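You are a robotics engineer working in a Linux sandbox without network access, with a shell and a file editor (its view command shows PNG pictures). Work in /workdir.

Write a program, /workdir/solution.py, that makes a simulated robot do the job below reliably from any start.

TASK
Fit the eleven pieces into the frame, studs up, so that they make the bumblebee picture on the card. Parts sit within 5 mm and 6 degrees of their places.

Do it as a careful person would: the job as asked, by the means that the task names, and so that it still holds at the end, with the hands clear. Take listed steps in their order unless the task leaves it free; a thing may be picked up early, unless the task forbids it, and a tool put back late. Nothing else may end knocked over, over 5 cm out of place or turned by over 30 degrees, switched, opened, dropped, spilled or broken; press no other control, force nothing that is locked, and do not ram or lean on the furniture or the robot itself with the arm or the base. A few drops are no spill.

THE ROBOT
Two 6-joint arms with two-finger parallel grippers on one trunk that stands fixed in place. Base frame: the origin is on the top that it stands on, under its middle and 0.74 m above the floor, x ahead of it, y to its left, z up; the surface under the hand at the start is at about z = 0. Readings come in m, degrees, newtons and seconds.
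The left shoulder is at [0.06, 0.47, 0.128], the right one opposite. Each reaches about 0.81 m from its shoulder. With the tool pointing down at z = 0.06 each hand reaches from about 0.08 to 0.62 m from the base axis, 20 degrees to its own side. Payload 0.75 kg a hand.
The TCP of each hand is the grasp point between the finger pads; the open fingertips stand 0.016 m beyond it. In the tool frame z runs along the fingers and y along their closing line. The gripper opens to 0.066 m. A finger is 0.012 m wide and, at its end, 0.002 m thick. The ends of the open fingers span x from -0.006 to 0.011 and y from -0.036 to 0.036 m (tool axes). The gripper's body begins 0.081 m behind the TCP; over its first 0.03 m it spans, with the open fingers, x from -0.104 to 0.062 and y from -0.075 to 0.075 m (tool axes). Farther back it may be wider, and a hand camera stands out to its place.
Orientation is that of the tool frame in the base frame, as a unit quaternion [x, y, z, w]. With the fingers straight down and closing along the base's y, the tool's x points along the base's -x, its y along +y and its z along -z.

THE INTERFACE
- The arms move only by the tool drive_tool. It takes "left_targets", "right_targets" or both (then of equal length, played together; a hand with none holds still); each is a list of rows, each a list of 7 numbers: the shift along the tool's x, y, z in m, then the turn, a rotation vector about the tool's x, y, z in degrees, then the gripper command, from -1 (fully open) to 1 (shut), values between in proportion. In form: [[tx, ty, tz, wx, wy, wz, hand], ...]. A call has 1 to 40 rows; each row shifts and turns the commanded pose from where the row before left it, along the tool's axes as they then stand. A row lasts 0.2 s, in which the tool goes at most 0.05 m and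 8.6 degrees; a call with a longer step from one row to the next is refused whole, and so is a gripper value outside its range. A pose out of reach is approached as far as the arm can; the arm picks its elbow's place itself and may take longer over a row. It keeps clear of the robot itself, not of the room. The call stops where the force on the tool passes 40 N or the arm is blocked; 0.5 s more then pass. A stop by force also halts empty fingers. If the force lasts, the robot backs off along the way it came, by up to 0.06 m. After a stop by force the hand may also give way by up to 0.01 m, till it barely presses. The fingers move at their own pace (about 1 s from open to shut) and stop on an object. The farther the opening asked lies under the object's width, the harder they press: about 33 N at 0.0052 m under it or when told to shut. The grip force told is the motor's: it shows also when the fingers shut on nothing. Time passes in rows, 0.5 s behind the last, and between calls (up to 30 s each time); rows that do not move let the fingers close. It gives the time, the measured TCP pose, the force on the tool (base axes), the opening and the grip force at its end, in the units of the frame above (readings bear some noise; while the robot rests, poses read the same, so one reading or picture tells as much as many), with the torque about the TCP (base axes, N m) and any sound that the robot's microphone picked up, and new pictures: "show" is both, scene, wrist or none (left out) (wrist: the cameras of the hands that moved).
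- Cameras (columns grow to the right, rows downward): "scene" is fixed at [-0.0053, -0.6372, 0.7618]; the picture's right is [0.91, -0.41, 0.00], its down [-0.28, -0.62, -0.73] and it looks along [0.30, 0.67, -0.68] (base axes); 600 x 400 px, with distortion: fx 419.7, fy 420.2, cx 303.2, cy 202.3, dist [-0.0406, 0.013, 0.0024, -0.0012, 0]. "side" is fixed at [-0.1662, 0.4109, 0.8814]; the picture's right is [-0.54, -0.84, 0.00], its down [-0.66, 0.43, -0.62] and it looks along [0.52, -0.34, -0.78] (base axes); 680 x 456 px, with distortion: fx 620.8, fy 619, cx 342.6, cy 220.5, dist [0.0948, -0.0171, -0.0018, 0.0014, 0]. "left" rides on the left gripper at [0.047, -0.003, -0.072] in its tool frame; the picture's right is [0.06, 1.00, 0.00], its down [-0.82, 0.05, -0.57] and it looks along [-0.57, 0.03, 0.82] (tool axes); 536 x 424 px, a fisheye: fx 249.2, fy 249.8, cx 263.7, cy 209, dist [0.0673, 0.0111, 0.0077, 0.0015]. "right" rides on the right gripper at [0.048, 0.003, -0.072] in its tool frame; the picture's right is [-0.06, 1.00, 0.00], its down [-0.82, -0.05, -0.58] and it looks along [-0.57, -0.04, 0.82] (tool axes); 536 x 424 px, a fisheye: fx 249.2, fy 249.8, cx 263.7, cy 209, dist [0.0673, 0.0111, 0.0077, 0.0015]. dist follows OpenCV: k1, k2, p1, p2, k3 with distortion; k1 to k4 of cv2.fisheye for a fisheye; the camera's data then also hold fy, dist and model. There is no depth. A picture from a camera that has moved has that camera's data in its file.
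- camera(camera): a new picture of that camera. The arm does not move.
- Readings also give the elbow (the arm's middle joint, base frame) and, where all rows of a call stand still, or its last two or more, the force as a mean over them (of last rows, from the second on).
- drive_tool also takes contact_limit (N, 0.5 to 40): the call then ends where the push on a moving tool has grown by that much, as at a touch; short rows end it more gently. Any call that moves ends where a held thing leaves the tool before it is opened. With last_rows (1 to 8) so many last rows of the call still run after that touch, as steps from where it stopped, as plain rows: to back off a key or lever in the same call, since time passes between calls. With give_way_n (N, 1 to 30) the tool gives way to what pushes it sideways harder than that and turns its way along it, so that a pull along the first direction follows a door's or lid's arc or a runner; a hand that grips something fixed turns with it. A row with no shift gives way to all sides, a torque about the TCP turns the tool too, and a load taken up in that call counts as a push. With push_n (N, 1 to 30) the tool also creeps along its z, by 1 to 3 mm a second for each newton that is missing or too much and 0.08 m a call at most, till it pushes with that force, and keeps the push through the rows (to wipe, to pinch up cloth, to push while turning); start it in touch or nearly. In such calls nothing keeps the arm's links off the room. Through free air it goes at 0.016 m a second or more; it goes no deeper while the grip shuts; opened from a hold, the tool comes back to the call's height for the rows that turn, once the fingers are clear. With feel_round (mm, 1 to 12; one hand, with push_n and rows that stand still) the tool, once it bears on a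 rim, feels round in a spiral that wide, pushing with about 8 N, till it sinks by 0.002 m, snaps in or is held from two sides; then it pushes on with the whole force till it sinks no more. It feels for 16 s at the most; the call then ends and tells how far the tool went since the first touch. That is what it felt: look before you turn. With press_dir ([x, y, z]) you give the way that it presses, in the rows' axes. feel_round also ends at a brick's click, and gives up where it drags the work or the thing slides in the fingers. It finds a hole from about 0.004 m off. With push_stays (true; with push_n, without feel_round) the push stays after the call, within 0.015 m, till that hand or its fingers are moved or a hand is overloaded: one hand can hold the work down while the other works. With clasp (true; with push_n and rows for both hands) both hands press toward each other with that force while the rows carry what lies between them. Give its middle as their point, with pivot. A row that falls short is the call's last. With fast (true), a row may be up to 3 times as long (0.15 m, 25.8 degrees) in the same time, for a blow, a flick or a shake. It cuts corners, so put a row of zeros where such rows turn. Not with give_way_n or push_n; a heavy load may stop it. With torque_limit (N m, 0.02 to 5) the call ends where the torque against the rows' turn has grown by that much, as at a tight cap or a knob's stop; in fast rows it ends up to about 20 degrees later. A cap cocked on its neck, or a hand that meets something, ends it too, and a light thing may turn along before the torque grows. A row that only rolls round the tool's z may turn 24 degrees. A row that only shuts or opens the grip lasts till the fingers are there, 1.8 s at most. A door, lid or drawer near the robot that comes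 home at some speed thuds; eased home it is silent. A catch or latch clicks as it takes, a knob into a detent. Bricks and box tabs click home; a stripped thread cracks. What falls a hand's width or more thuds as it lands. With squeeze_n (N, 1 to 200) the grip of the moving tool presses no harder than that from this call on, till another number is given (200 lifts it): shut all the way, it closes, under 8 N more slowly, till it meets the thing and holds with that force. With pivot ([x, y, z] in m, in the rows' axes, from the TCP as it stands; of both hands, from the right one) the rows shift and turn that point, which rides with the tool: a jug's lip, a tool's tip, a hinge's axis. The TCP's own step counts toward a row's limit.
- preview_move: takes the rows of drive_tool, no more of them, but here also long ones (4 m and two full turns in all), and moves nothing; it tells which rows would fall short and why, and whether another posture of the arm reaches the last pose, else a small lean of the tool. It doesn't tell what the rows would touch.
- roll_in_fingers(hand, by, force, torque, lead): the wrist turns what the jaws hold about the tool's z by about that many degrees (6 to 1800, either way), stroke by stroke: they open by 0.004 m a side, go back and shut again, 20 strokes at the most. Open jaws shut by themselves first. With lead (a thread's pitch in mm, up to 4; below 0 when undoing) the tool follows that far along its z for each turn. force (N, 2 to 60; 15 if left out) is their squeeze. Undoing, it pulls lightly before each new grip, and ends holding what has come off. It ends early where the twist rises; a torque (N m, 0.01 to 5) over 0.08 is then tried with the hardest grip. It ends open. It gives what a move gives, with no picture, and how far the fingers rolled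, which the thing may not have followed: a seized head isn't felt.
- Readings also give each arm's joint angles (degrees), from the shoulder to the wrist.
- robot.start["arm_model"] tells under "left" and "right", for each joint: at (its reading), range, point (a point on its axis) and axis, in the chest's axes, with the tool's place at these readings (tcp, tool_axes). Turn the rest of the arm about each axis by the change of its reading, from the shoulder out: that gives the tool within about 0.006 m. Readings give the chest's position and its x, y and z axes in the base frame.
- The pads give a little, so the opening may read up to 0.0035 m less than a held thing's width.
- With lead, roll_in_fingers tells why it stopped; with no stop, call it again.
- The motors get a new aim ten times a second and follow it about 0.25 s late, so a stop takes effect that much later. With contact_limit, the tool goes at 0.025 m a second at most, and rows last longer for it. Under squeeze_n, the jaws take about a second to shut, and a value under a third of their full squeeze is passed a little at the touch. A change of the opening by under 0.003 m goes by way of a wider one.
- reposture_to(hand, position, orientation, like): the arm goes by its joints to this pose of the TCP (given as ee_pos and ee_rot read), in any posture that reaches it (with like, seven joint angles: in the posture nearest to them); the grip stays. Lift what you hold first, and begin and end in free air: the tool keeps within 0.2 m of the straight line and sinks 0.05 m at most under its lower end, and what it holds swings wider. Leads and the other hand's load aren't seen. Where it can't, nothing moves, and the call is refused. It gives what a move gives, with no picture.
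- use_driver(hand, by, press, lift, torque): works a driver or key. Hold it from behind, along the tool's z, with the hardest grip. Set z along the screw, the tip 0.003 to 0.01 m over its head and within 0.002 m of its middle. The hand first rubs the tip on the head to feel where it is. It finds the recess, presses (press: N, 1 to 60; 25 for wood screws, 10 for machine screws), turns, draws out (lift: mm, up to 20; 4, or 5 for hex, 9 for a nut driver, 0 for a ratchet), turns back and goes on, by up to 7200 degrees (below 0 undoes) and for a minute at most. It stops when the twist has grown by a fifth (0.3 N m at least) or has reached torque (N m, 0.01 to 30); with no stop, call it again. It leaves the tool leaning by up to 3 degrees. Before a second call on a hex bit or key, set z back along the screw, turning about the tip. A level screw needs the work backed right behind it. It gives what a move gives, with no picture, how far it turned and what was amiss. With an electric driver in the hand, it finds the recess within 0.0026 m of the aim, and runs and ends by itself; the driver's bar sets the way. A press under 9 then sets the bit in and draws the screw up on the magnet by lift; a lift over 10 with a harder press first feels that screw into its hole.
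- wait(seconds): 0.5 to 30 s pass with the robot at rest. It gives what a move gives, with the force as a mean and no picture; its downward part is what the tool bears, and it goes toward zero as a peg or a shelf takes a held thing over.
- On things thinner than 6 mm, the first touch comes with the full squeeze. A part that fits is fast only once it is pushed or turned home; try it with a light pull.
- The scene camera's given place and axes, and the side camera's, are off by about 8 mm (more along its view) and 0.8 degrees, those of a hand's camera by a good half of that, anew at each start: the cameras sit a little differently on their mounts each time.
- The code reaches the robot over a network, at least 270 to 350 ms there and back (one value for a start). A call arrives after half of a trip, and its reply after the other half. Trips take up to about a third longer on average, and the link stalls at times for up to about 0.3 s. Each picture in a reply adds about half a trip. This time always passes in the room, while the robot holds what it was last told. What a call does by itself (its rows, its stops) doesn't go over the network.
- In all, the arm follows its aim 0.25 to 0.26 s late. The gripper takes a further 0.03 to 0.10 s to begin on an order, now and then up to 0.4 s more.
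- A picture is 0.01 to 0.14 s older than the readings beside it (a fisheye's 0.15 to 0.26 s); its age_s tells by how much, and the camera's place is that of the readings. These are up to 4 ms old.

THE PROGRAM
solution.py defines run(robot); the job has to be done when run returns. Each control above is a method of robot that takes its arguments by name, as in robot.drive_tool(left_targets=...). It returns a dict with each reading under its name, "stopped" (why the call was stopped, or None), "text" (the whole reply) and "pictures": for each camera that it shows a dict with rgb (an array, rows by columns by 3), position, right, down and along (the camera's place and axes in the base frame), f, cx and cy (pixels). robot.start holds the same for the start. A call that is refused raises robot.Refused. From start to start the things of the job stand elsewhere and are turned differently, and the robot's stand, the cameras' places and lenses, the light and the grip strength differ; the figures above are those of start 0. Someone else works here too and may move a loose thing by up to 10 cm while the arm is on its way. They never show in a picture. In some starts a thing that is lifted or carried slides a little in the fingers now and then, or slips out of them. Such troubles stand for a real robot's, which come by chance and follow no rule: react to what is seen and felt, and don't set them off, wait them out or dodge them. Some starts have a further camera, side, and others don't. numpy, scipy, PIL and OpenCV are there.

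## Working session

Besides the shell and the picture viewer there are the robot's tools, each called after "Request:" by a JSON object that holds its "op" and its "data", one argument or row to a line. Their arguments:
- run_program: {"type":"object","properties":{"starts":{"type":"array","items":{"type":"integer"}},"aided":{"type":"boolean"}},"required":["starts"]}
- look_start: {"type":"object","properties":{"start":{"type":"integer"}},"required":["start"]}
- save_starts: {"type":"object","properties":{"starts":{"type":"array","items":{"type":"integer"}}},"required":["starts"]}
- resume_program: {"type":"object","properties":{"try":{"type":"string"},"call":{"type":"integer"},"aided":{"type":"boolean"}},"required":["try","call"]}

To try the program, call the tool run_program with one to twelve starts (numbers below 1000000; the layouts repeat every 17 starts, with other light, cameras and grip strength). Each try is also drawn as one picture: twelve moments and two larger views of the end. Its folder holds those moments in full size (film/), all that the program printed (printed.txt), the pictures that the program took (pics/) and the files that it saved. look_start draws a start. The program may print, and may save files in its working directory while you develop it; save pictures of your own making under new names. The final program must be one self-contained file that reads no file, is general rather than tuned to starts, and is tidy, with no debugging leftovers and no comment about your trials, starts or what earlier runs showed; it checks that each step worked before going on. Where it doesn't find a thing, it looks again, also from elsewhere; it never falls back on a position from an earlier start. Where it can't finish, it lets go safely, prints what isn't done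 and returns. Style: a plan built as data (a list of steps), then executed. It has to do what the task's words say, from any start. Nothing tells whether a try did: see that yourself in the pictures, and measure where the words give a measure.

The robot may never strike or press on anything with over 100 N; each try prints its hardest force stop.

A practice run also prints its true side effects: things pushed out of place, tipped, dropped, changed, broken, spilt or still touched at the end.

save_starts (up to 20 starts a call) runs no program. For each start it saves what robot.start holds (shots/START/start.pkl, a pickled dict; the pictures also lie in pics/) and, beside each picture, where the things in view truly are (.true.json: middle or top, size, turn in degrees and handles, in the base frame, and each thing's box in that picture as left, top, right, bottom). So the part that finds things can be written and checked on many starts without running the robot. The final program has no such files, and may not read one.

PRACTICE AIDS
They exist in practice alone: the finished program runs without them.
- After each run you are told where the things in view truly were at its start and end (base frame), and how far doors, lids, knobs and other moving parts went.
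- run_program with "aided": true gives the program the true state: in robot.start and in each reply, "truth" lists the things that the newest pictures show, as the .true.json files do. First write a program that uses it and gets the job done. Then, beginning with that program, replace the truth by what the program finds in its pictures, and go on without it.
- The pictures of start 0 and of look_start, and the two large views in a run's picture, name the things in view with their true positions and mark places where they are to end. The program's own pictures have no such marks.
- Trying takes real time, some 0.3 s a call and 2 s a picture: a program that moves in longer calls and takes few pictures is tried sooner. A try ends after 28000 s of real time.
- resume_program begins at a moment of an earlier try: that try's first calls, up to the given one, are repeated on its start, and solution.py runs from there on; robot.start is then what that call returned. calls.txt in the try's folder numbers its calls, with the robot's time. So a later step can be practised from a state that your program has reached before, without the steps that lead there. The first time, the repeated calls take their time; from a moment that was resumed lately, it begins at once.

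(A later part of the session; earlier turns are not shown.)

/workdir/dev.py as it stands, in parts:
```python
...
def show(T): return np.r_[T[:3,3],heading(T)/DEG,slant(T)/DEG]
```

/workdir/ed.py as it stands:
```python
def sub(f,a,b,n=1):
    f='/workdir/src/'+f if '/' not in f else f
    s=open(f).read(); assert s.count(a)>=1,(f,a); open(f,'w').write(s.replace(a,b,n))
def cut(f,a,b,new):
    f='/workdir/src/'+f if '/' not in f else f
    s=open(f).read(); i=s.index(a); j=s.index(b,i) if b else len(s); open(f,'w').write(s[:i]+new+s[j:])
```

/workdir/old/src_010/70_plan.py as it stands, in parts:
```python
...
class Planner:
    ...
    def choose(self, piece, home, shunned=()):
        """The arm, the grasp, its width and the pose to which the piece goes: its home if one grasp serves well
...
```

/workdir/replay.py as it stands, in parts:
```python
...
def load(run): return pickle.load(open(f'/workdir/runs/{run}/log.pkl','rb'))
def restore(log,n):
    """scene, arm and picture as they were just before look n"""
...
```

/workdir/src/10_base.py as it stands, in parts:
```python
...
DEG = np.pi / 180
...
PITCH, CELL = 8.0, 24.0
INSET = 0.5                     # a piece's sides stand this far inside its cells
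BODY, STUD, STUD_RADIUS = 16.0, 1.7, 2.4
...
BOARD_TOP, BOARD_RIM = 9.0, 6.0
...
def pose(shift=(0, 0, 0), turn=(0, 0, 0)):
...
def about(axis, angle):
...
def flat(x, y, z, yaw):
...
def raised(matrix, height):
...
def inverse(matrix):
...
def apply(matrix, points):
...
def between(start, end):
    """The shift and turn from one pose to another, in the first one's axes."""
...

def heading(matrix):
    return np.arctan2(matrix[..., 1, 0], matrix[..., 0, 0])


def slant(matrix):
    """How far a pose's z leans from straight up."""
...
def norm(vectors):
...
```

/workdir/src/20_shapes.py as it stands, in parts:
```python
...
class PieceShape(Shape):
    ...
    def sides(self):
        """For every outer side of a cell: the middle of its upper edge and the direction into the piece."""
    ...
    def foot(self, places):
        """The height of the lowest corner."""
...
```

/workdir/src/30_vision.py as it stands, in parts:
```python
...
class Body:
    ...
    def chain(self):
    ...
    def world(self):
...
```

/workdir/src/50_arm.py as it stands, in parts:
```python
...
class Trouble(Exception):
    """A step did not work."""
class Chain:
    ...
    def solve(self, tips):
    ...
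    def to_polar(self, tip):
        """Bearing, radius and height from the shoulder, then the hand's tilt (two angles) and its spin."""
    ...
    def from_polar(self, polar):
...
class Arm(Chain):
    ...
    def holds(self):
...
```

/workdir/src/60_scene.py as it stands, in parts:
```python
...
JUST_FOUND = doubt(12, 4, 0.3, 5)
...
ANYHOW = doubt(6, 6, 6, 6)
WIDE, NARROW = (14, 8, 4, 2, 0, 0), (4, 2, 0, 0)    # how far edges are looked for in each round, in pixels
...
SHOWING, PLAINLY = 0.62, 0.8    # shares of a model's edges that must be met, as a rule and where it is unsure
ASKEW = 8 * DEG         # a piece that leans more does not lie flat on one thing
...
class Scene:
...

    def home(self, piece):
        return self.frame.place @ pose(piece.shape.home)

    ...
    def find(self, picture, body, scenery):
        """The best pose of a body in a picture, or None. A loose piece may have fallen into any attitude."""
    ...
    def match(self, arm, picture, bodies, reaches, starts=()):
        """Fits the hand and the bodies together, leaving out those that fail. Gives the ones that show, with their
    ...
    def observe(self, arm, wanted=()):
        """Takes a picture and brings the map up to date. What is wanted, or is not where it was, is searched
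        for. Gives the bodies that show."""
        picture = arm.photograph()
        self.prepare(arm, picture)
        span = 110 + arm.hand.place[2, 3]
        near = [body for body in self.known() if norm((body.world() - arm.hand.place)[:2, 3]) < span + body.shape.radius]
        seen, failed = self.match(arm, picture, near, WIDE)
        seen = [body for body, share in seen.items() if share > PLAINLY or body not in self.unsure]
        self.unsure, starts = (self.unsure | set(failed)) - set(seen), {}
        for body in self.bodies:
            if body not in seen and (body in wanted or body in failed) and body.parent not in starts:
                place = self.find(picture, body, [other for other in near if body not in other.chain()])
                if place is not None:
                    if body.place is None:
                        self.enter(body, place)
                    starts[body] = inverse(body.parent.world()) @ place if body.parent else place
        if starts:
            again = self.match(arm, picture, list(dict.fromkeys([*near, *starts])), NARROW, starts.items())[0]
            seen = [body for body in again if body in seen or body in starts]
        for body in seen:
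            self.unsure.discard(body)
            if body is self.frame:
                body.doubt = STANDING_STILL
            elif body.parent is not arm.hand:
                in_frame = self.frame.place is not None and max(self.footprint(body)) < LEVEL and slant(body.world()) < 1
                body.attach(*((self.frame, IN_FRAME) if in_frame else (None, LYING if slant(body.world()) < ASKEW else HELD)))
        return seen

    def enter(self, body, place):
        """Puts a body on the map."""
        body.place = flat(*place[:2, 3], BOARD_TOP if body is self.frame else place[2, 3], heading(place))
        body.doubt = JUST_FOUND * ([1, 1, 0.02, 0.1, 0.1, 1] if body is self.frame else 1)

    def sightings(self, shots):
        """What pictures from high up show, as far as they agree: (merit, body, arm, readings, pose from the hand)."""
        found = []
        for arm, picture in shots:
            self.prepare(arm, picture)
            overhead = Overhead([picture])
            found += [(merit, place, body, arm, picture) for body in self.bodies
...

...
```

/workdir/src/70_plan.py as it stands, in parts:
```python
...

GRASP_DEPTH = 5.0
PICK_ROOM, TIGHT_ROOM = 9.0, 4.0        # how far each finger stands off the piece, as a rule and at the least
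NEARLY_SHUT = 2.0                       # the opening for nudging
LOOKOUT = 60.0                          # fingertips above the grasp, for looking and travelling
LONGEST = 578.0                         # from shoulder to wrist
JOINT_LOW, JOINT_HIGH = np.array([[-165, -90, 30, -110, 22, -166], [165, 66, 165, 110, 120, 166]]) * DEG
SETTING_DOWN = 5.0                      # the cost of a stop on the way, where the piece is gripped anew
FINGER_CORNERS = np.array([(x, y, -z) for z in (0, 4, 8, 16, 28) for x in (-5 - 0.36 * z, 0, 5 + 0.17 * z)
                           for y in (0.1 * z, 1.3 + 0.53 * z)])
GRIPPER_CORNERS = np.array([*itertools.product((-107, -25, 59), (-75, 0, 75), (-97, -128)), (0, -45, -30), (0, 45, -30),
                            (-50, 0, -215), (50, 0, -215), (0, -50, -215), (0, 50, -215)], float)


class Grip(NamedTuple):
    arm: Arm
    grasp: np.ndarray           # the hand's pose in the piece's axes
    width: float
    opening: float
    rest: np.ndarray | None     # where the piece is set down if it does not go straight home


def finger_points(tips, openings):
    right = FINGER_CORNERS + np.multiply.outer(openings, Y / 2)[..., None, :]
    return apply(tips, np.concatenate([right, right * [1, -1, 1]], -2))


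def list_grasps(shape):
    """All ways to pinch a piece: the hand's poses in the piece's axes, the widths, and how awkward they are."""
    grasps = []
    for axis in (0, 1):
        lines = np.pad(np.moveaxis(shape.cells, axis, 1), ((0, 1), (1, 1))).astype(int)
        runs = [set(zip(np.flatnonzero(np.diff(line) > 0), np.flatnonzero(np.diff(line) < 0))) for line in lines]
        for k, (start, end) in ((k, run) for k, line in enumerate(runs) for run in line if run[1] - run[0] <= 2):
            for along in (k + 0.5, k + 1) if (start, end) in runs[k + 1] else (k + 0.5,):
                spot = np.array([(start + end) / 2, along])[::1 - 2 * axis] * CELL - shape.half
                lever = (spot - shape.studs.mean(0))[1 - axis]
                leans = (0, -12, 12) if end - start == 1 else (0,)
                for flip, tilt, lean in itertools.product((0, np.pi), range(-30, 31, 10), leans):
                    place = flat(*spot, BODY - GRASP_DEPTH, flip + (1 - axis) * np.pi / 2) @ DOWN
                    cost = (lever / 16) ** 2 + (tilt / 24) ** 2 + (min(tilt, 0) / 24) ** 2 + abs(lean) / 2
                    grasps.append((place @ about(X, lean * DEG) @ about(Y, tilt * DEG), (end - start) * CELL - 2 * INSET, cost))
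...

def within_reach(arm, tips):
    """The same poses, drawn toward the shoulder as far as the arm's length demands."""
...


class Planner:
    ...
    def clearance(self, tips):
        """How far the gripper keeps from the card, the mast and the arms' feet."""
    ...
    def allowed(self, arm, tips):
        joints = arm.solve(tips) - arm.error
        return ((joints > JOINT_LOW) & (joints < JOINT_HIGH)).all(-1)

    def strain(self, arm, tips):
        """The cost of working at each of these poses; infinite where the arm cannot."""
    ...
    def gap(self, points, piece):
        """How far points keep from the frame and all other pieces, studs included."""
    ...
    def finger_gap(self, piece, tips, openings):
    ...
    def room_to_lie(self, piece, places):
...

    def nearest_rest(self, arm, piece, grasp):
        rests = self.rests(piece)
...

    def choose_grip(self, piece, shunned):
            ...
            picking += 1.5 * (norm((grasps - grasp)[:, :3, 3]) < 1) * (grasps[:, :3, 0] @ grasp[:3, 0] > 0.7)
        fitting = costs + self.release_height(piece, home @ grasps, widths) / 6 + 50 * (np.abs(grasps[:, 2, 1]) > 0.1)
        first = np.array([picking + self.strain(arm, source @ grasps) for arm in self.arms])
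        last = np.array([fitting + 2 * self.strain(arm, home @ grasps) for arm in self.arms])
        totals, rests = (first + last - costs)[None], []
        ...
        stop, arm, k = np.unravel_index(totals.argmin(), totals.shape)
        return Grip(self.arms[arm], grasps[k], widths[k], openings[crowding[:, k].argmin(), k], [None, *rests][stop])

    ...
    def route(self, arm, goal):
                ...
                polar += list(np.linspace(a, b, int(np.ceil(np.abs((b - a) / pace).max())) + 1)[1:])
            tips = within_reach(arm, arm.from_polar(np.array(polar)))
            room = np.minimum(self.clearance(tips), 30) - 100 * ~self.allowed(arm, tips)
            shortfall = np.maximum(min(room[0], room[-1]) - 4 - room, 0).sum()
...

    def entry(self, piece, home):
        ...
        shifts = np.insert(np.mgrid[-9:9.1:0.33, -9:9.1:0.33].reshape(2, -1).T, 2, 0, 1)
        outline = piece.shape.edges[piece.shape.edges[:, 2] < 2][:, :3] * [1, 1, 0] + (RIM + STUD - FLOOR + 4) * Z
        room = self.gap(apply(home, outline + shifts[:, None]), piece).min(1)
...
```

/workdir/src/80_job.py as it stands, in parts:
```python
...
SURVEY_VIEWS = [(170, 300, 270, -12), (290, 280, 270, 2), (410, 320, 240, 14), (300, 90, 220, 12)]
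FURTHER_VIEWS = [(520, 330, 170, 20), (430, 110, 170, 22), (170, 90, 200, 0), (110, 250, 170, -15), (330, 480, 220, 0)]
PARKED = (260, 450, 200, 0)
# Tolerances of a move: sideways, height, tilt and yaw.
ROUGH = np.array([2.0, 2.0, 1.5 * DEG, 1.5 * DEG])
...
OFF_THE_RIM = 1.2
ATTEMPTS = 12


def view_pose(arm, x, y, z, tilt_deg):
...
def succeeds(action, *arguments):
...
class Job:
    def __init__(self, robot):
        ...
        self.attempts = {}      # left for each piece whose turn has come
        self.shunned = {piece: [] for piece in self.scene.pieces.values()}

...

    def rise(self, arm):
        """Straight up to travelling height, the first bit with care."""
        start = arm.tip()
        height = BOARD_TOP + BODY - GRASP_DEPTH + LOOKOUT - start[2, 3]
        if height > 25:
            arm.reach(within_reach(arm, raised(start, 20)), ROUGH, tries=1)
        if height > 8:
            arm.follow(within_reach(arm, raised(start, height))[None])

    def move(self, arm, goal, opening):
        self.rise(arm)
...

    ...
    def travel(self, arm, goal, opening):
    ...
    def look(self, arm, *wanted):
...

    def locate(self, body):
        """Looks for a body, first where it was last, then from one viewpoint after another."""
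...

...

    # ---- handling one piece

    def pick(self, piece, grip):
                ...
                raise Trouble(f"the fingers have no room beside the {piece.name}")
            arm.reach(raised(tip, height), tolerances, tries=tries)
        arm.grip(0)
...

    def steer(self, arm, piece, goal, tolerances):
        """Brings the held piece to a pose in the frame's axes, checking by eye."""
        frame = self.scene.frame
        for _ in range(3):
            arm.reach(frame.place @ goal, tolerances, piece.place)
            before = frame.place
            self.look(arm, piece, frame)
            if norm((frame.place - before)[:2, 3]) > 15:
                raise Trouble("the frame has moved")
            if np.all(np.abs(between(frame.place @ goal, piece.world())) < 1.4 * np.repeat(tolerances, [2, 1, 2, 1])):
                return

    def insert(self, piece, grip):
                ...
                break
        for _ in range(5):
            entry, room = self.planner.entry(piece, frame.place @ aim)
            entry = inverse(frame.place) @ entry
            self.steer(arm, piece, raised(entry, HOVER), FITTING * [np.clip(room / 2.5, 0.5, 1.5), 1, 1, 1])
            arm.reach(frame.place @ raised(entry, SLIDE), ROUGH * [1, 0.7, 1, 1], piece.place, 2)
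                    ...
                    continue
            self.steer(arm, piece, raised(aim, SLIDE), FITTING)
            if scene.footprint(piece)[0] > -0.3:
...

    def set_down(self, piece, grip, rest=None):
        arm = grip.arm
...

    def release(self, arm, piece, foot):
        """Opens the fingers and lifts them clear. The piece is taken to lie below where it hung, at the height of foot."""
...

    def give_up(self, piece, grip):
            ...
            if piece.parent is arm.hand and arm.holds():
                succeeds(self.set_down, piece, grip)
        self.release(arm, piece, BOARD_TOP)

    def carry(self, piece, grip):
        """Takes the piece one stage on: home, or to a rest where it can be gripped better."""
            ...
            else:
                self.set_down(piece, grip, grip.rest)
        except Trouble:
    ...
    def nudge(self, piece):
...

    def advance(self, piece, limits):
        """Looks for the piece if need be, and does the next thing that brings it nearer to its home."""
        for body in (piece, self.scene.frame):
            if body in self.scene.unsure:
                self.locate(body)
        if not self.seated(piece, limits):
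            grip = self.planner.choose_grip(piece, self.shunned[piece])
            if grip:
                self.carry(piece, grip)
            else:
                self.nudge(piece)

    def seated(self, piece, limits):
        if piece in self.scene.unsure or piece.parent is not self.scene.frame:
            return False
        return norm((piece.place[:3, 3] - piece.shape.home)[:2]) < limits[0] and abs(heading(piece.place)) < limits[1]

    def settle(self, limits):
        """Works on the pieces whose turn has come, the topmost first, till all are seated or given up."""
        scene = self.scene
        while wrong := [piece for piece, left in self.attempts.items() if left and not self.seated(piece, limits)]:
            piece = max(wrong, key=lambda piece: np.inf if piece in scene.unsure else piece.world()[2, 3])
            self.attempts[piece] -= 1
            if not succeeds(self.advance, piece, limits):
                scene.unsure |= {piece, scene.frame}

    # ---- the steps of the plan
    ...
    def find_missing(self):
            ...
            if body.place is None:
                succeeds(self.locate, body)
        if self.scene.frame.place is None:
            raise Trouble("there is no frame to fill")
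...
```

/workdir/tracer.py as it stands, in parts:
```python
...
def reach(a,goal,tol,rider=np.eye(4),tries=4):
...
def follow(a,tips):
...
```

View /workdir/view/a.png

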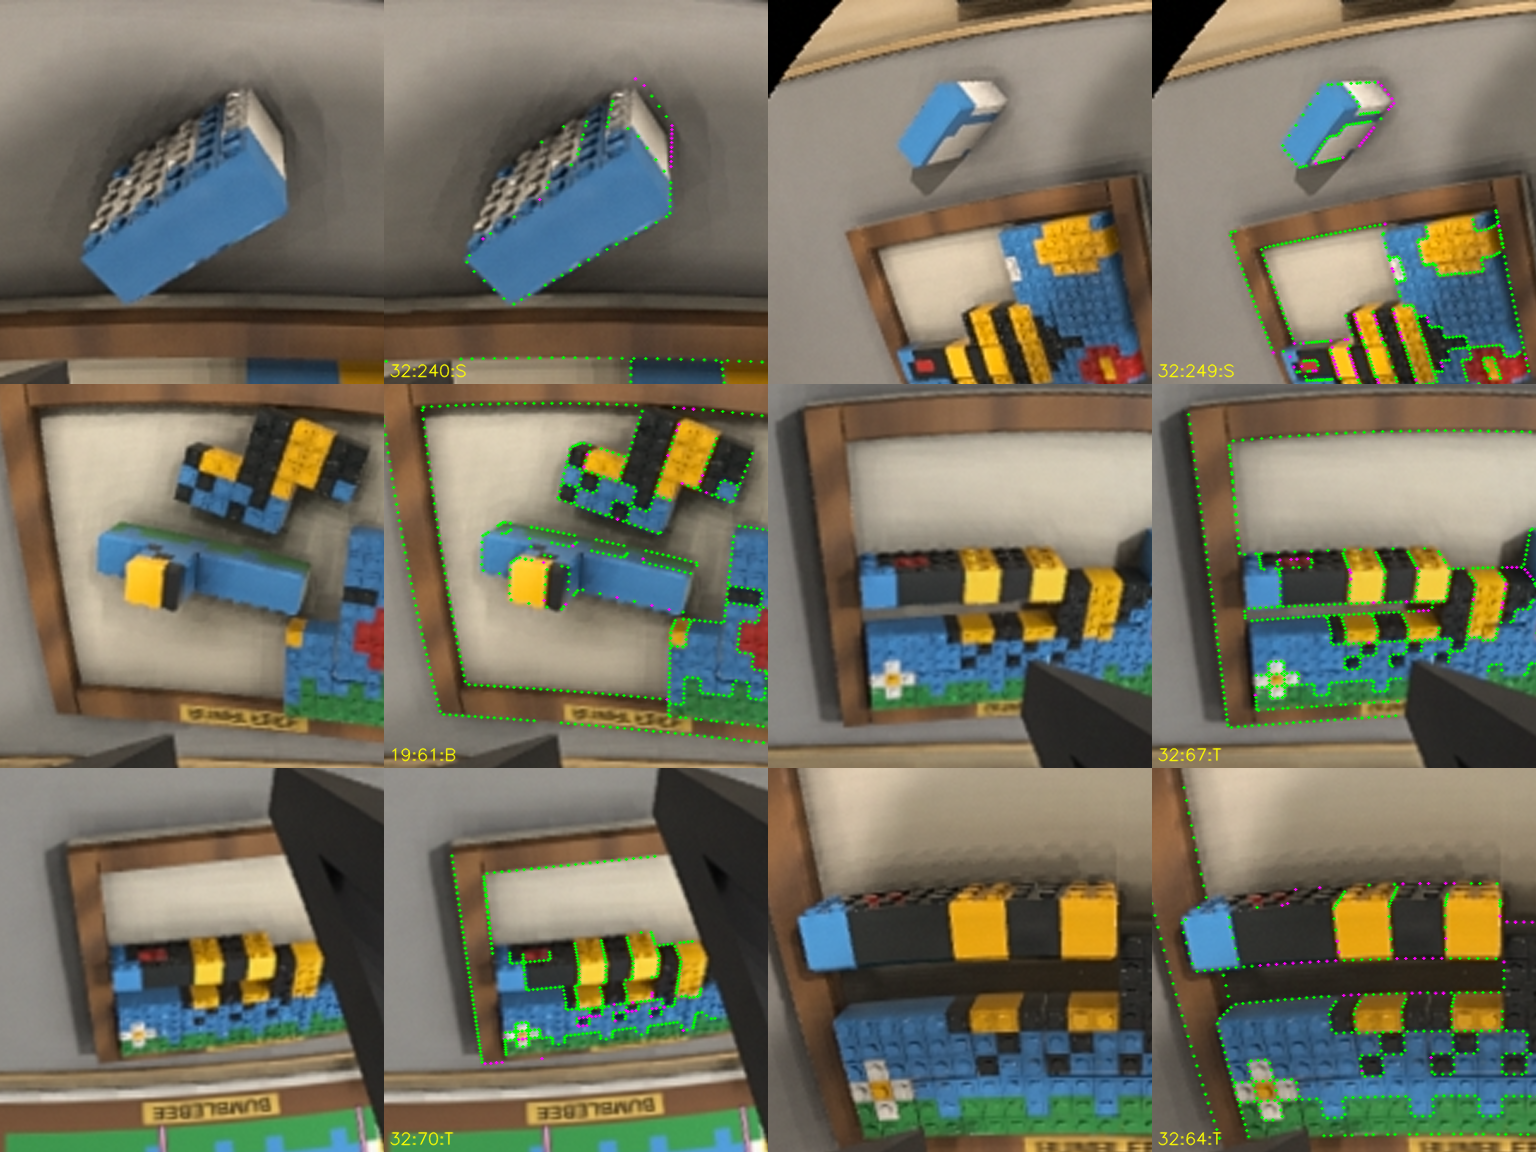

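```bash
cd /workdir && export OMP_NUM_THREADS=1 && python - <<'E'
from ed import *
f='60_scene.py'
sub(f,'''                    if body.place is None:
                        self.enter(body, place)
''','''                    if body.place is None or body.parent is not arm.hand and turned(body.world(), place) > ASKEW:
                        self.enter(body, place)
''')
cut(f,'    def enter(','    def sightings','''    def enter(self, body, place):
        """Puts a body on the map anew."""
        if body is self.frame:
            body.place, body.doubt = flat(*place[:2, 3], BOARD_TOP, heading(place)), JUST_FOUND * [1, 1, 0.02, 0.1, 0.1, 1]
        elif slant(place) < ASKEW:
            body.parent, body.place, body.doubt = None, flat(*place[:3, 3], heading(place)), JUST_FOUND
        else:
            body.parent, body.place, body.doubt = None, place, ANYHOW

''')
sub('10_base.py','''def heading(''','''def turned(start, end):
    return norm(between(start, end)[..., 3:])


def heading(''')

f='70_plan.py'
cut(f,'GRASP_DEPTH =','def within_reach','''GRASP_DEPTH = 5.0
PICK_ROOM, TIGHT_ROOM = 9.0, 4.0        # how far each finger stands off the piece, as a rule and at the least
NEARLY_SHUT = 2.0                       # the opening for nudging
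LOOKOUT = 60.0                          # fingertips above the grasp, for looking and travelling
TALLEST = 36.0                          # nothing that lies flat reaches higher
LONGEST = 578.0                         # from shoulder to wrist
JOINT_LOW, JOINT_HIGH = np.array([[-165, -90, 30, -110, 22, -166], [165, 66, 165, 110, 120, 166]]) * DEG
SETTING_DOWN = 5.0                      # the cost of a stop on the way, where the piece is gripped anew
STEEP = 30 * DEG                        # a piece that leans more is set right before it is taken home
FINGER_CORNERS = np.array([(x, y, -z) for z in (0, 4, 8, 16, 28) for x in (-5 - 0.36 * z, 0, 5 + 0.17 * z)
                           for y in (0.1 * z, 1.3 + 0.53 * z)])
BODY_CORNERS = np.array([*itertools.product((-107, -25, 59), (-75, 0, 75), (-97, -128))], float)
GRIPPER_CORNERS = np.r_[BODY_CORNERS, [(0, -45, -30), (0, 45, -30), (-50, 0, -215), (50, 0, -215), (0, -50, -215), (0, 50, -215)]]


class Grip(NamedTuple):
    arm: Arm
    grasp: np.ndarray           # the hand's pose in the piece's axes
    width: float
    opening: float
    rest: np.ndarray | None     # where the piece is set down if it does not go straight home


def finger_points(tips, openings):
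    right = FINGER_CORNERS + np.multiply.outer(openings, Y / 2)[..., None, :]
    return apply(tips, np.concatenate([right, right * [1, -1, 1]], -2))


def spans(shape):
    """Where the fingers can span a piece from side to side: the pose of an upright hand at half height, and the width."""
    for axis in (0, 1):
        lines = np.pad(np.moveaxis(shape.cells, axis, 1), ((0, 1), (1, 1))).astype(int)
        runs = [set(zip(np.flatnonzero(np.diff(line) > 0), np.flatnonzero(np.diff(line) < 0))) for line in lines]
        for k, (start, end) in ((k, run) for k, line in enumerate(runs) for run in line if run[1] - run[0] <= 2):
            for along, flip in itertools.product((k + 0.5, k + 1) if (start, end) in runs[k + 1] else (k + 0.5,), (0, np.pi)):
                spot = np.array([(start + end) / 2, along])[::1 - 2 * axis] * CELL - shape.half
                yield flat(*spot, BODY / 2, flip + (1 - axis) * np.pi / 2) @ DOWN, (end - start) * CELL - 2 * INSET


def lever_cost(shape, grasp):
    """Grows with the piece's pull to turn between the fingertips."""
    return (norm(apply(inverse(grasp), np.r_[shape.studs.mean(0), BODY / 2])[::2]) / 16) ** 2


def top_grasps(shape):
    """The ways to pinch a piece at its top: the hand's pose in the piece's axes, the width, and how awkward it is."""
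    for (span, width), tilt in itertools.product(spans(shape), range(-30, 31, 10)):
        for lean in (0, -12, 12) if width < CELL else (0,):
            cost = lever_cost(shape, span) + (tilt / 24) ** 2 + (min(tilt, 0) / 24) ** 2 + abs(lean) / 2
            yield raised(span, BODY / 2 - GRASP_DEPTH) @ about(X, lean * DEG) @ about(Y, tilt * DEG), width, cost


def all_grasps(shape):
    """The same for pinches from any direction, across the piece's width or across its thickness."""
    faces = [(flat(*(cell + 0.5) * CELL - shape.half, (BODY + STUD) / 2, 0) @ about(X, side * DEG), BODY + STUD)
             for cell in np.argwhere(shape.cells) for side in (-90, 90)]
    for (span, width), angle in itertools.product([*spans(shape), *faces], np.arange(0, 360, 15) * DEG):
        thickness = CELL if width == BODY + STUD else BODY
        to_edge = 1 / max(abs(np.sin(angle)) / CELL, abs(np.cos(angle)) / thickness) / 2
        grasp = span @ about(Y, angle) @ pose((GRASP_DEPTH + 2 - to_edge) * Z)
        if shape.gap(finger_points(grasp, width + 2 * TIGHT_ROOM)).min() > 1:
            between_fingers = -apply(inverse(grasp), shape.corners)[:, 2].min()
            yield grasp, width, lever_cost(shape, grasp) / 2 + (between_fingers / 20) ** 2


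def landing(shape, grasp):
    """The pose nearest to studs up in which a piece so held can touch the plane z = 0 with the hand clear of it.
    Let go from there, it falls flat or at least on to its side."""
    axis = np.cross(Z, grasp[:3, 2]) + 1e-9
    turns = about(axis / norm(axis), np.arange(0, 181, 5) * DEG)
    pivots = shape.corners[apply(turns, shape.corners)[..., 2].argmin(1)]
    places = pose(pivots * [1, 1, 0]) @ turns @ pose(-pivots)
    fingers = finger_points(places @ grasp, 2 * shape.gap(grasp[:3, 3]) * 0 + BODY + 4 * TIGHT_ROOM)[..., 2].min(1)
    body = apply(places @ grasp, BODY_CORNERS)[..., 2].min(1)
    return places[((fingers > 2) & (body + BOARD_TOP > TALLEST + 1)).argmax()]


def lifted(tip, height):
    """A hand's pose drawn up between its fingers, so that they brush nothing that lies between them."""
    up = Z - tip[:3, 1] * tip[2, 1]
    return pose(up * height / max(up[2], 0.4)) @ tip


''')
E
grep -n "list_grasps\|def rests" -r src t2*.py | head
```

```text
src/70_plan.py:145:    def rests(self, piece):
src/70_plan.py:164:        grasps, widths, costs = list_grasps(piece.shape)
```

```bash
cd /workdir && export OMP_NUM_THREADS=1 && python - <<'E'
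from ed import *
f='60_scene.py'
cut(f,'        seen, failed = self.match(arm, picture, near, WIDE)','        for body in seen:\n','''        seen, failed = self.match(arm, picture, near, WIDE)
        self.unsure -= {body for body, share in seen.items() if share > PLAINLY}
        self.unsure |= set(failed)
        starts = {}
        for body in self.bodies:
            if (body in self.unsure or body not in seen) and body in (*wanted, *failed) and body.parent not in starts:
                place = self.find(picture, body, [other for other in near if body not in other.chain()])
                if place is not None:
                    if body.place is None or body.parent is not arm.hand and turned(body.world(), place) > ASKEW:
                        self.enter(body, place)
                    starts[body] = inverse(body.parent.world()) @ place if body.parent else place
        if starts:
            seen = self.match(arm, picture, list(dict.fromkeys([*near, *starts])), NARROW, starts.items())[0]
        seen = [body for body in seen if body not in self.unsure or body in (*wanted, *starts)]
''')
sub(f,'''        """Puts a body on the map anew."""
''','''        """Puts a body on the map anew."""
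        self.unsure.add(body)
''')
sub(f,'''    def home(self, piece):''','''    def held(self, arm):
        return [piece for piece in self.pieces.values() if piece.parent is arm.hand]

    def home(self, piece):''')
f='70_plan.py'
cut(f,'    for (span, width), angle in','def lifted','''    for (span, width), angle, depth in itertools.product([*spans(shape), *faces], np.arange(0, 360, 15) * DEG, (7, 3.5)):
        thickness = CELL if width == BODY + STUD else BODY
        to_edge = 1 / max(abs(np.sin(angle)) / (CELL - 2 * INSET), abs(np.cos(angle)) / thickness) / 2
        grasp = span @ about(Y, angle) @ pose((depth - to_edge) * Z)
        if shape.gap(finger_points(grasp, width + 2 * TIGHT_ROOM)).min() > 1:
            between_fingers = -apply(inverse(grasp), shape.corners)[:, 2].min()
            yield grasp, width, lever_cost(shape, grasp) / 2 + (between_fingers / 20) ** 2 + 3 * (depth < GRASP_DEPTH)


def landings(shape, grasp, width):
    """The poses nearest to studs up in which a piece so held can touch the plane z = 0 with the hand clear of it,
    and their costs. Let go in one of them, it falls flat or at least on to its side."""
    axis = np.cross(Z, grasp[:3, 2]) + 1e-9
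    slants = np.arange(0, 181, 5) * DEG
    turns = about(axis / norm(axis), slants)
    pivots = shape.corners[apply(turns, shape.corners)[..., 2].argmin(1)]
    places = pose(pivots * [1, 1, 0]) @ turns @ pose(-pivots)
    fingers = finger_points(places @ grasp, width + 3 * TIGHT_ROOM)[..., 2].min(1)
    body = apply(places @ grasp, BODY_CORNERS)[..., 2].min(1)
    chosen = np.flatnonzero((fingers > 1) & (body + BOARD_TOP > TALLEST + 2))[:10:3]
    return places[chosen], slants[chosen] / (10 * DEG) + (slants[chosen] / (25 * DEG)) ** 2


''')
sub(f,'''        return ((joints > JOINT_LOW) & (joints < JOINT_HIGH)).all(-1)
''','''        return ((joints > JOINT_LOW) & (joints < JOINT_HIGH)).all(-1) & (apply(tips, BODY_CORNERS)[..., 2] > TALLEST).all(-1)

    def headroom(self, arm, tips):
        """How far above travelling height the hand is at these poses, with all that it holds."""
        feet = [piece.shape.foot(tips @ piece.place) for piece in self.scene.held(arm)]
        return np.min([tips[..., 2, 3] - BODY + GRASP_DEPTH, *feet], 0) - BOARD_TOP - LOOKOUT
''')
cut(f,'    def nearest_rest','        fitting = costs','''    def nearest_rest(self, arm, piece, grasp, width):
        """The cost of setting the piece down from this grasp, as nearly studs up as can be, and the pose for it."""
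        places, slanting = landings(piece.shape, grasp, width)
        rests = self.rests(piece)[:, None] @ places
        costs = self.strain(arm, rests @ grasp) + slanting + norm((rests - piece.world())[..., :2, 3]) / 100
        return (costs.min(), rests.reshape(-1, 4, 4)[costs.argmin()]) if costs.size else (np.inf, None)

    def picking(self, piece, grasps, widths, costs, shunned):
        """The cost of picking the piece up, for each arm and grasp, and the opening to come with."""
        tips, openings = piece.world() @ grasps, widths + 2 * np.array([[PICK_ROOM], [TIGHT_ROOM]])
        gaps = np.array([self.finger_gap(piece, tips, opening) for opening in openings])
        aground = finger_points(tips, openings[0])[..., 2].min(-1) < piece.shape.foot(piece.world()) + 2
        crowding = np.where((gaps > 0.5) & ~aground, np.maximum(3 - gaps, 0), np.inf) + [[0], [5]]
        costs = costs + crowding.min(0)
        for grasp in shunned:
            costs += 1.5 * (norm((grasps - grasp)[:, :3, 3]) < 4) * (grasps[:, :3, 0] @ grasp[:3, 0] > 0.7)
        return np.array([costs + self.strain(arm, tips) for arm in self.arms]), np.choose(crowding.argmin(0), openings)

    def choose_righting(self, piece, shunned):
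        """The best grip for laying a fallen piece down studs up, or nearer to that; None if there is none."""
        grasps, widths, costs = map(np.array, zip(*all_grasps(piece.shape)))
        leaning = np.arcsin(np.abs((piece.world() @ grasps)[:, 2, 1]))
        first, openings = self.picking(piece, grasps, widths, costs + (leaning / (20 * DEG)) ** 2, shunned)
        hopeful = sorted((first[arm, k] + landings(piece.shape, grasps[k], widths[k])[1].min(initial=np.inf), arm, k)
                         for arm, k in np.argwhere(np.isfinite(first)))
        best = np.inf, None
        for least, arm, k in hopeful[:12]:
            if least < best[0]:
                cost, rest = self.nearest_rest(self.arms[arm], piece, grasps[k], widths[k])
                if first[arm, k] + cost < best[0]:
                    best = first[arm, k] + cost, Grip(self.arms[arm], grasps[k], widths[k], openings[k], rest)
        return best[1]

    def choose_grip(self, piece, shunned):
        """The best grip, or None. It takes the piece home if it serves well at both ends, else to a rest on the way."""
        grasps, widths, costs = map(np.array, zip(*top_grasps(piece.shape)))
        first, openings = self.picking(piece, grasps, widths, costs, shunned)
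        home = self.scene.home(piece)
''')
sub(f,'''        first = np.array([picking + self.strain(arm, source @ grasps) for arm in self.arms])
''','')
sub(f,"openings[crowding[:, k].argmin(), k], [None","openings[k], [None")
sub(f,'''            tips = within_reach(arm, arm.from_polar(np.array(polar)))
''','''            tips = arm.from_polar(np.array(polar))
            tips = within_reach(arm, pose(np.outer(np.maximum(-15 - self.headroom(arm, tips), 0), Z)) @ tips)
''')
sub(f,"outline = piece.shape.edges[piece.shape.edges[:, 2] < 2][:, :3] * [1, 1, 0] + (RIM","outline = np.r_[piece.shape.underside, piece.shape.corners * [1, 1, 0]] + (RIM")

f='80_job.py'
sub(f,"PARKED = (","CLOSE_VIEWS = [(0, 5), (115, 18), (-115, 18), (0, 25)]      # the hand's spin and tilt over a spot, in degrees\nPARKED = (")
sub(f,"ATTEMPTS = 12\n","ATTEMPTS, PATIENCE = 12, 30     # steps for one piece, and failed steps in all\n")
sub(f,'''        self.shunned = {''','''        self.patience = PATIENCE
        self.shunned = {''')
cut(f,'    def rise(','    def move(','''    def rise(self, arm):
        """Up to travelling height, the first bit with care."""
        if self.planner.headroom(arm, arm.tip()) < -25:
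            arm.reach(within_reach(arm, lifted(arm.tip(), 20)), ROUGH, tries=1)
        height = -self.planner.headroom(arm, arm.tip())
        if height > 8:
            arm.follow(within_reach(arm, raised(arm.tip(), height))[None])

''')
cut(f,'    def locate(','    # ---- handling','''    def close_views(self, spot):
        """Arms and poses that look at a spot from several sides."""
        for spin, tilt in CLOSE_VIEWS:
            options = []
            for arm in self.arms:
                bearing = arm.to_polar(pose(spot))[0]
                tip = flat(*spot[:2], 25, bearing + spin * DEG) @ about(Y, -tilt * DEG) @ pose(100 * Z) @ DOWN
                detour = norm((within_reach(arm, tip) - tip)[:3, 3])
                if detour < 150 and self.planner.can_look(arm, tip):
                    options.append((detour + 40 * (arm in self.parked), arm, tip))
            if options:
                yield min(options, key=lambda option: option[0])[1:]

    def locate(self, body):
        """Looks for a body where it was last, then from farther off, and closer wherever it may have been glimpsed."""
        views = [(arm, view_pose(arm, *view)) for arm in self.arms for view in SURVEY_VIEWS + FURTHER_VIEWS]
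        views, spots = [view for view in views if self.planner.can_look(*view)], []
        if body.place is not None:
            spots = [apply(body.world(), body.shape.middle)]
            views = [*self.close_views(spots[0]), *sorted(views, key=lambda view: norm(view[1][:2, 3] - spots[0][:2]))]
        while views:
            arm, tip = views.pop(0)
            self.travel(arm, tip, WIDEST)
            if body in self.scene.observe(arm, [body]):
                return True
            glimpse = self.scene.glimpses.pop(body, None)
            if glimpse is not None and len(spots) < 4 and all(norm((glimpse - spot)[:2]) > 30 for spot in spots):
                spots.append(glimpse)
                views[:0] = self.close_views(glimpse)
        return False

    def look_again(self, arm, piece, planned):
        """Makes sure that the piece still lies about where a plan has it."""
        self.look(arm, piece)
        if norm(between(planned, piece.world())[:3]) > 15 or turned(planned, piece.world()) > 12 * DEG:
            raise Trouble(f"the {piece.name} is not where it was seen before")

''')
sub(f,"arm.reach(raised(tip, height), tolerances, tries=tries)","arm.reach(lifted(tip, height), tolerances, tries=tries)")
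sub(f,'''    def steer(self, arm, piece, goal, tolerances):
        """Brings the held piece to a pose in the frame's axes, checking by eye."""
        frame = self.scene.frame
        for _ in range(3):
            arm.reach(frame.place @ goal, tolerances, piece.place)
            before = frame.place
            self.look(arm, piece, frame)
            if norm((frame.place - before)[:2, 3]) > 15:
                raise Trouble("the frame has moved")
''','''    def check_hold(self, piece, grip):
        """Looks at the held piece and the frame. Neither may have moved far."""
        frame, before = self.scene.frame, self.scene.frame.place
        self.look(grip.arm, piece, frame)
        if norm((frame.place - before)[:2, 3]) > 15:
            raise Trouble("the frame has moved")
        if turned(grip.grasp, inverse(piece.place)) > 15 * DEG:
            raise Trouble(f"the {piece.name} has turned in the fingers")

    def steer(self, piece, grip, goal, tolerances):
        """Brings the held piece to a pose in the frame's axes, checking by eye."""
        frame = self.scene.frame
        for _ in range(3):
            grip.arm.reach(frame.place @ goal, tolerances, piece.place)
            self.check_hold(piece, grip)
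''')
sub(f,"self.steer(arm, piece, raised(entry","self.steer(piece, grip, raised(entry")
sub(f,"self.steer(arm, piece, raised(aim","self.steer(piece, grip, raised(aim")
sub(f,'''        for _ in range(5):
            entry''','''        for _ in range(4):
            entry''')
sub(f,'''                self.look(arm, piece, frame)
                if scene.footprint''','''                self.check_hold(piece, grip)
                if scene.footprint''')
cut(f,'    def set_down(','    def release(','''    def set_down(self, piece, arm, rest=None):
        if rest is None:
            cost, rest = self.planner.nearest_rest(arm, piece, inverse(piece.place), arm.width)
            if not np.isfinite(cost):
                raise Trouble(f"there is no room to set the {piece.name} down")
        self.travel(arm, raised(rest @ inverse(piece.place), LOOKOUT), 0)
        self.scene.observe(arm)
        if self.planner.room_to_lie(piece, rest) < 3:
            raise Trouble(f"something is in the way of the {piece.name}")
        for height in (10, 1):
            arm.reach(raised(rest, height), ROUGH, piece.place, 2)
        self.release(arm, piece, piece.shape.foot(rest))

''')
sub(f,"succeeds(self.set_down, piece, grip)","succeeds(self.set_down, piece, arm)")
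sub(f,"self.set_down(piece, grip, grip.rest)","self.set_down(piece, grip.arm, grip.rest)")
cut(f,'    def advance(','    def seated(','''    def advance(self, piece, limits):
        """Looks for the piece if need be, and does the next thing that brings it nearer to its home."""
        for body in (piece, self.scene.frame):
            if body in self.scene.unsure and not self.locate(body):
                self.attempts[piece] //= 4
                raise Trouble(f"the {body.name} is nowhere to be seen")
        if self.seated(piece, limits):
            return
        leaning, shunned = slant(piece.world()), self.shunned[piece]
        grip = self.planner.choose_grip(piece, shunned) if leaning < STEEP else None
        if grip is None and leaning > ASKEW:
            grip = self.planner.choose_righting(piece, shunned)
        if grip:
            self.carry(piece, grip)
        else:
            self.nudge(piece)

''')
sub(f,'''        while wrong := [piece for piece, left in self.attempts.items() if left and not self.seated(piece, limits)]:
''','''        while self.patience and (wrong := [piece for piece, left in self.attempts.items()
                                           if left and not self.seated(piece, limits)]):
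''')
sub(f,'''                scene.unsure |= {piece, scene.frame}
''','''                self.patience -= 1
                scene.unsure |= {piece, scene.frame}
''')
sub(f,"                succeeds(self.locate, body)\n","                self.locate(body)\n")
sub('70_plan.py','''    def headroom(''','''    def can_look(self, arm, tip):
        tip = within_reach(arm, tip)
        return self.allowed(arm, tip) and self.clearance(tip) > 15

    def headroom(''')
E
cat > t28.py <<'E'
from replay import *
D=pickle.load(open('tumbled.pkl','rb'))
def arms_of(log,e):
    class R: start=log[0]['start']
    return [Arm(R,s) for s in ('right','left')]
def desc(P,b,G):
    tip=b.world()@G.grasp; end=G.rest@G.grasp
    return '%s w%.0f open %.0f at %s hand slant %.0f lean %.0f z %.0f | rest %s hand slant %.0f lean %.0f z %.0f joints %s'%(G.arm.side,G.width,G.opening,G.grasp[:3,3].round(0),180-slant(tip)/DEG,np.arcsin(tip[2,1])/DEG,tip[2,3],show(G.rest).round(0),180-slant(end)/DEG,np.arcsin(end[2,1])/DEG,end[2,3],(G.arm.solve(end)/DEG).round(0))
if __name__=='__main__':
  for x in sys.argv[1:]:
    r,n,k=x.split(':'); log=D['011_start'+r]; S,a,e=restore(log,int(n)); b=S.pieces[k]; S.unsure.add(b); seen=S.observe(a,[b])
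    P=Planner(S,arms_of(log,e)); t=time.time(); G=P.choose_righting(b,[]); print(x,b in seen,show(b.world()).round(0),'%.1fs'%(time.time()-t)); print('    ',G and desc(P,b,G))
E
python t28.py 32:63:T 32:240:S 32:220:T 31:89:S 25:82:S 19:56:B 19:61:B 32:67:T 32:70:T
```

```text
32:63:T True [381. -27.  28.  92.  87.] 0.6s
     right w18 open 36 at [-13.  -5.   9.] hand slant 15 lean 3 z 33 | rest [ 391. -115.   24.   -3.   40.] hand slant 50 lean 50 z 36 joints [ 35.  16. 122.  91.  29. -29.]
32:240:S True [244.  23.  33. -53.  88.] 0.2s
     right w47 open 65 at [ 0. 13. 10.] hand slant 58 lean 1 z 46 | rest [240.  30.   9. 150.   0.] hand slant 30 lean 0 z 19 joints [  73.   22.  104.  -16.   25. -154.]
32:220:T True [392. -28.  33.  92. 178.] 0.2s
     None
31:89:S True [509.  48.  16. -90.  41.] 0.3s
     left w47 open 65 at [ -0. -17.   9.] hand slant 34 lean 1 z 34 | rest [ 420.  209.   17. -180.   20.] hand slant 55 lean 0 z 31 joints [-12.  22. 116. -72.  57. 130.]
25:82:S True [286. -40.  32. 137.  25.] 0.6s
     right w47 open 65 at [0. 0. 9.] hand slant 18 lean 18 z 40 | rest [ 300. -120.    9.    0.    0.] hand slant 15 lean 0 z 18 joints [ 59.  30.  86.  -8.  77. 152.]
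19:56:B True [315.   4.  40.  76.  89.] 0.5s
     right w23 open 41 at [-12.  17.   9.] hand slant 14 lean 0 z 57 | rest [ 300. -149.   17. -180.   20.] hand slant 55 lean -0 z 31 joints [  28.   12.  135.   91.   46. -138.]
19:61:B True [315.   4.  41.  76.  91.] 0.7s
     right w23 open 41 at [-12.  17.   9.] hand slant 16 lean 0 z 57 | rest [ 330. -149.   17. -180.   20.] hand slant 55 lean -0 z 31 joints [  25.   15.  129.   86.   48. -135.]
32:67:T True [380. -28.  28.  92.  87.] 0.8s
     right w18 open 36 at [-13.  -5.   9.] hand slant 15 lean 3 z 34 | rest [ 391. -115.   24.   -3.   40.] hand slant 50 lean 50 z 36 joints [ 35.  16. 122.  91.  29. -29.]
32:70:T True [384. -26.  25.  93.  88.] 0.8s
     right w18 open 36 at [-13.  -5.   9.] hand slant 16 lean 2 z 30 | rest [ 391. -115.   24.   -3.   40.] hand slant 50 lean 50 z 36 joints [ 35.  16. 122.  91.  29. -29.]
```

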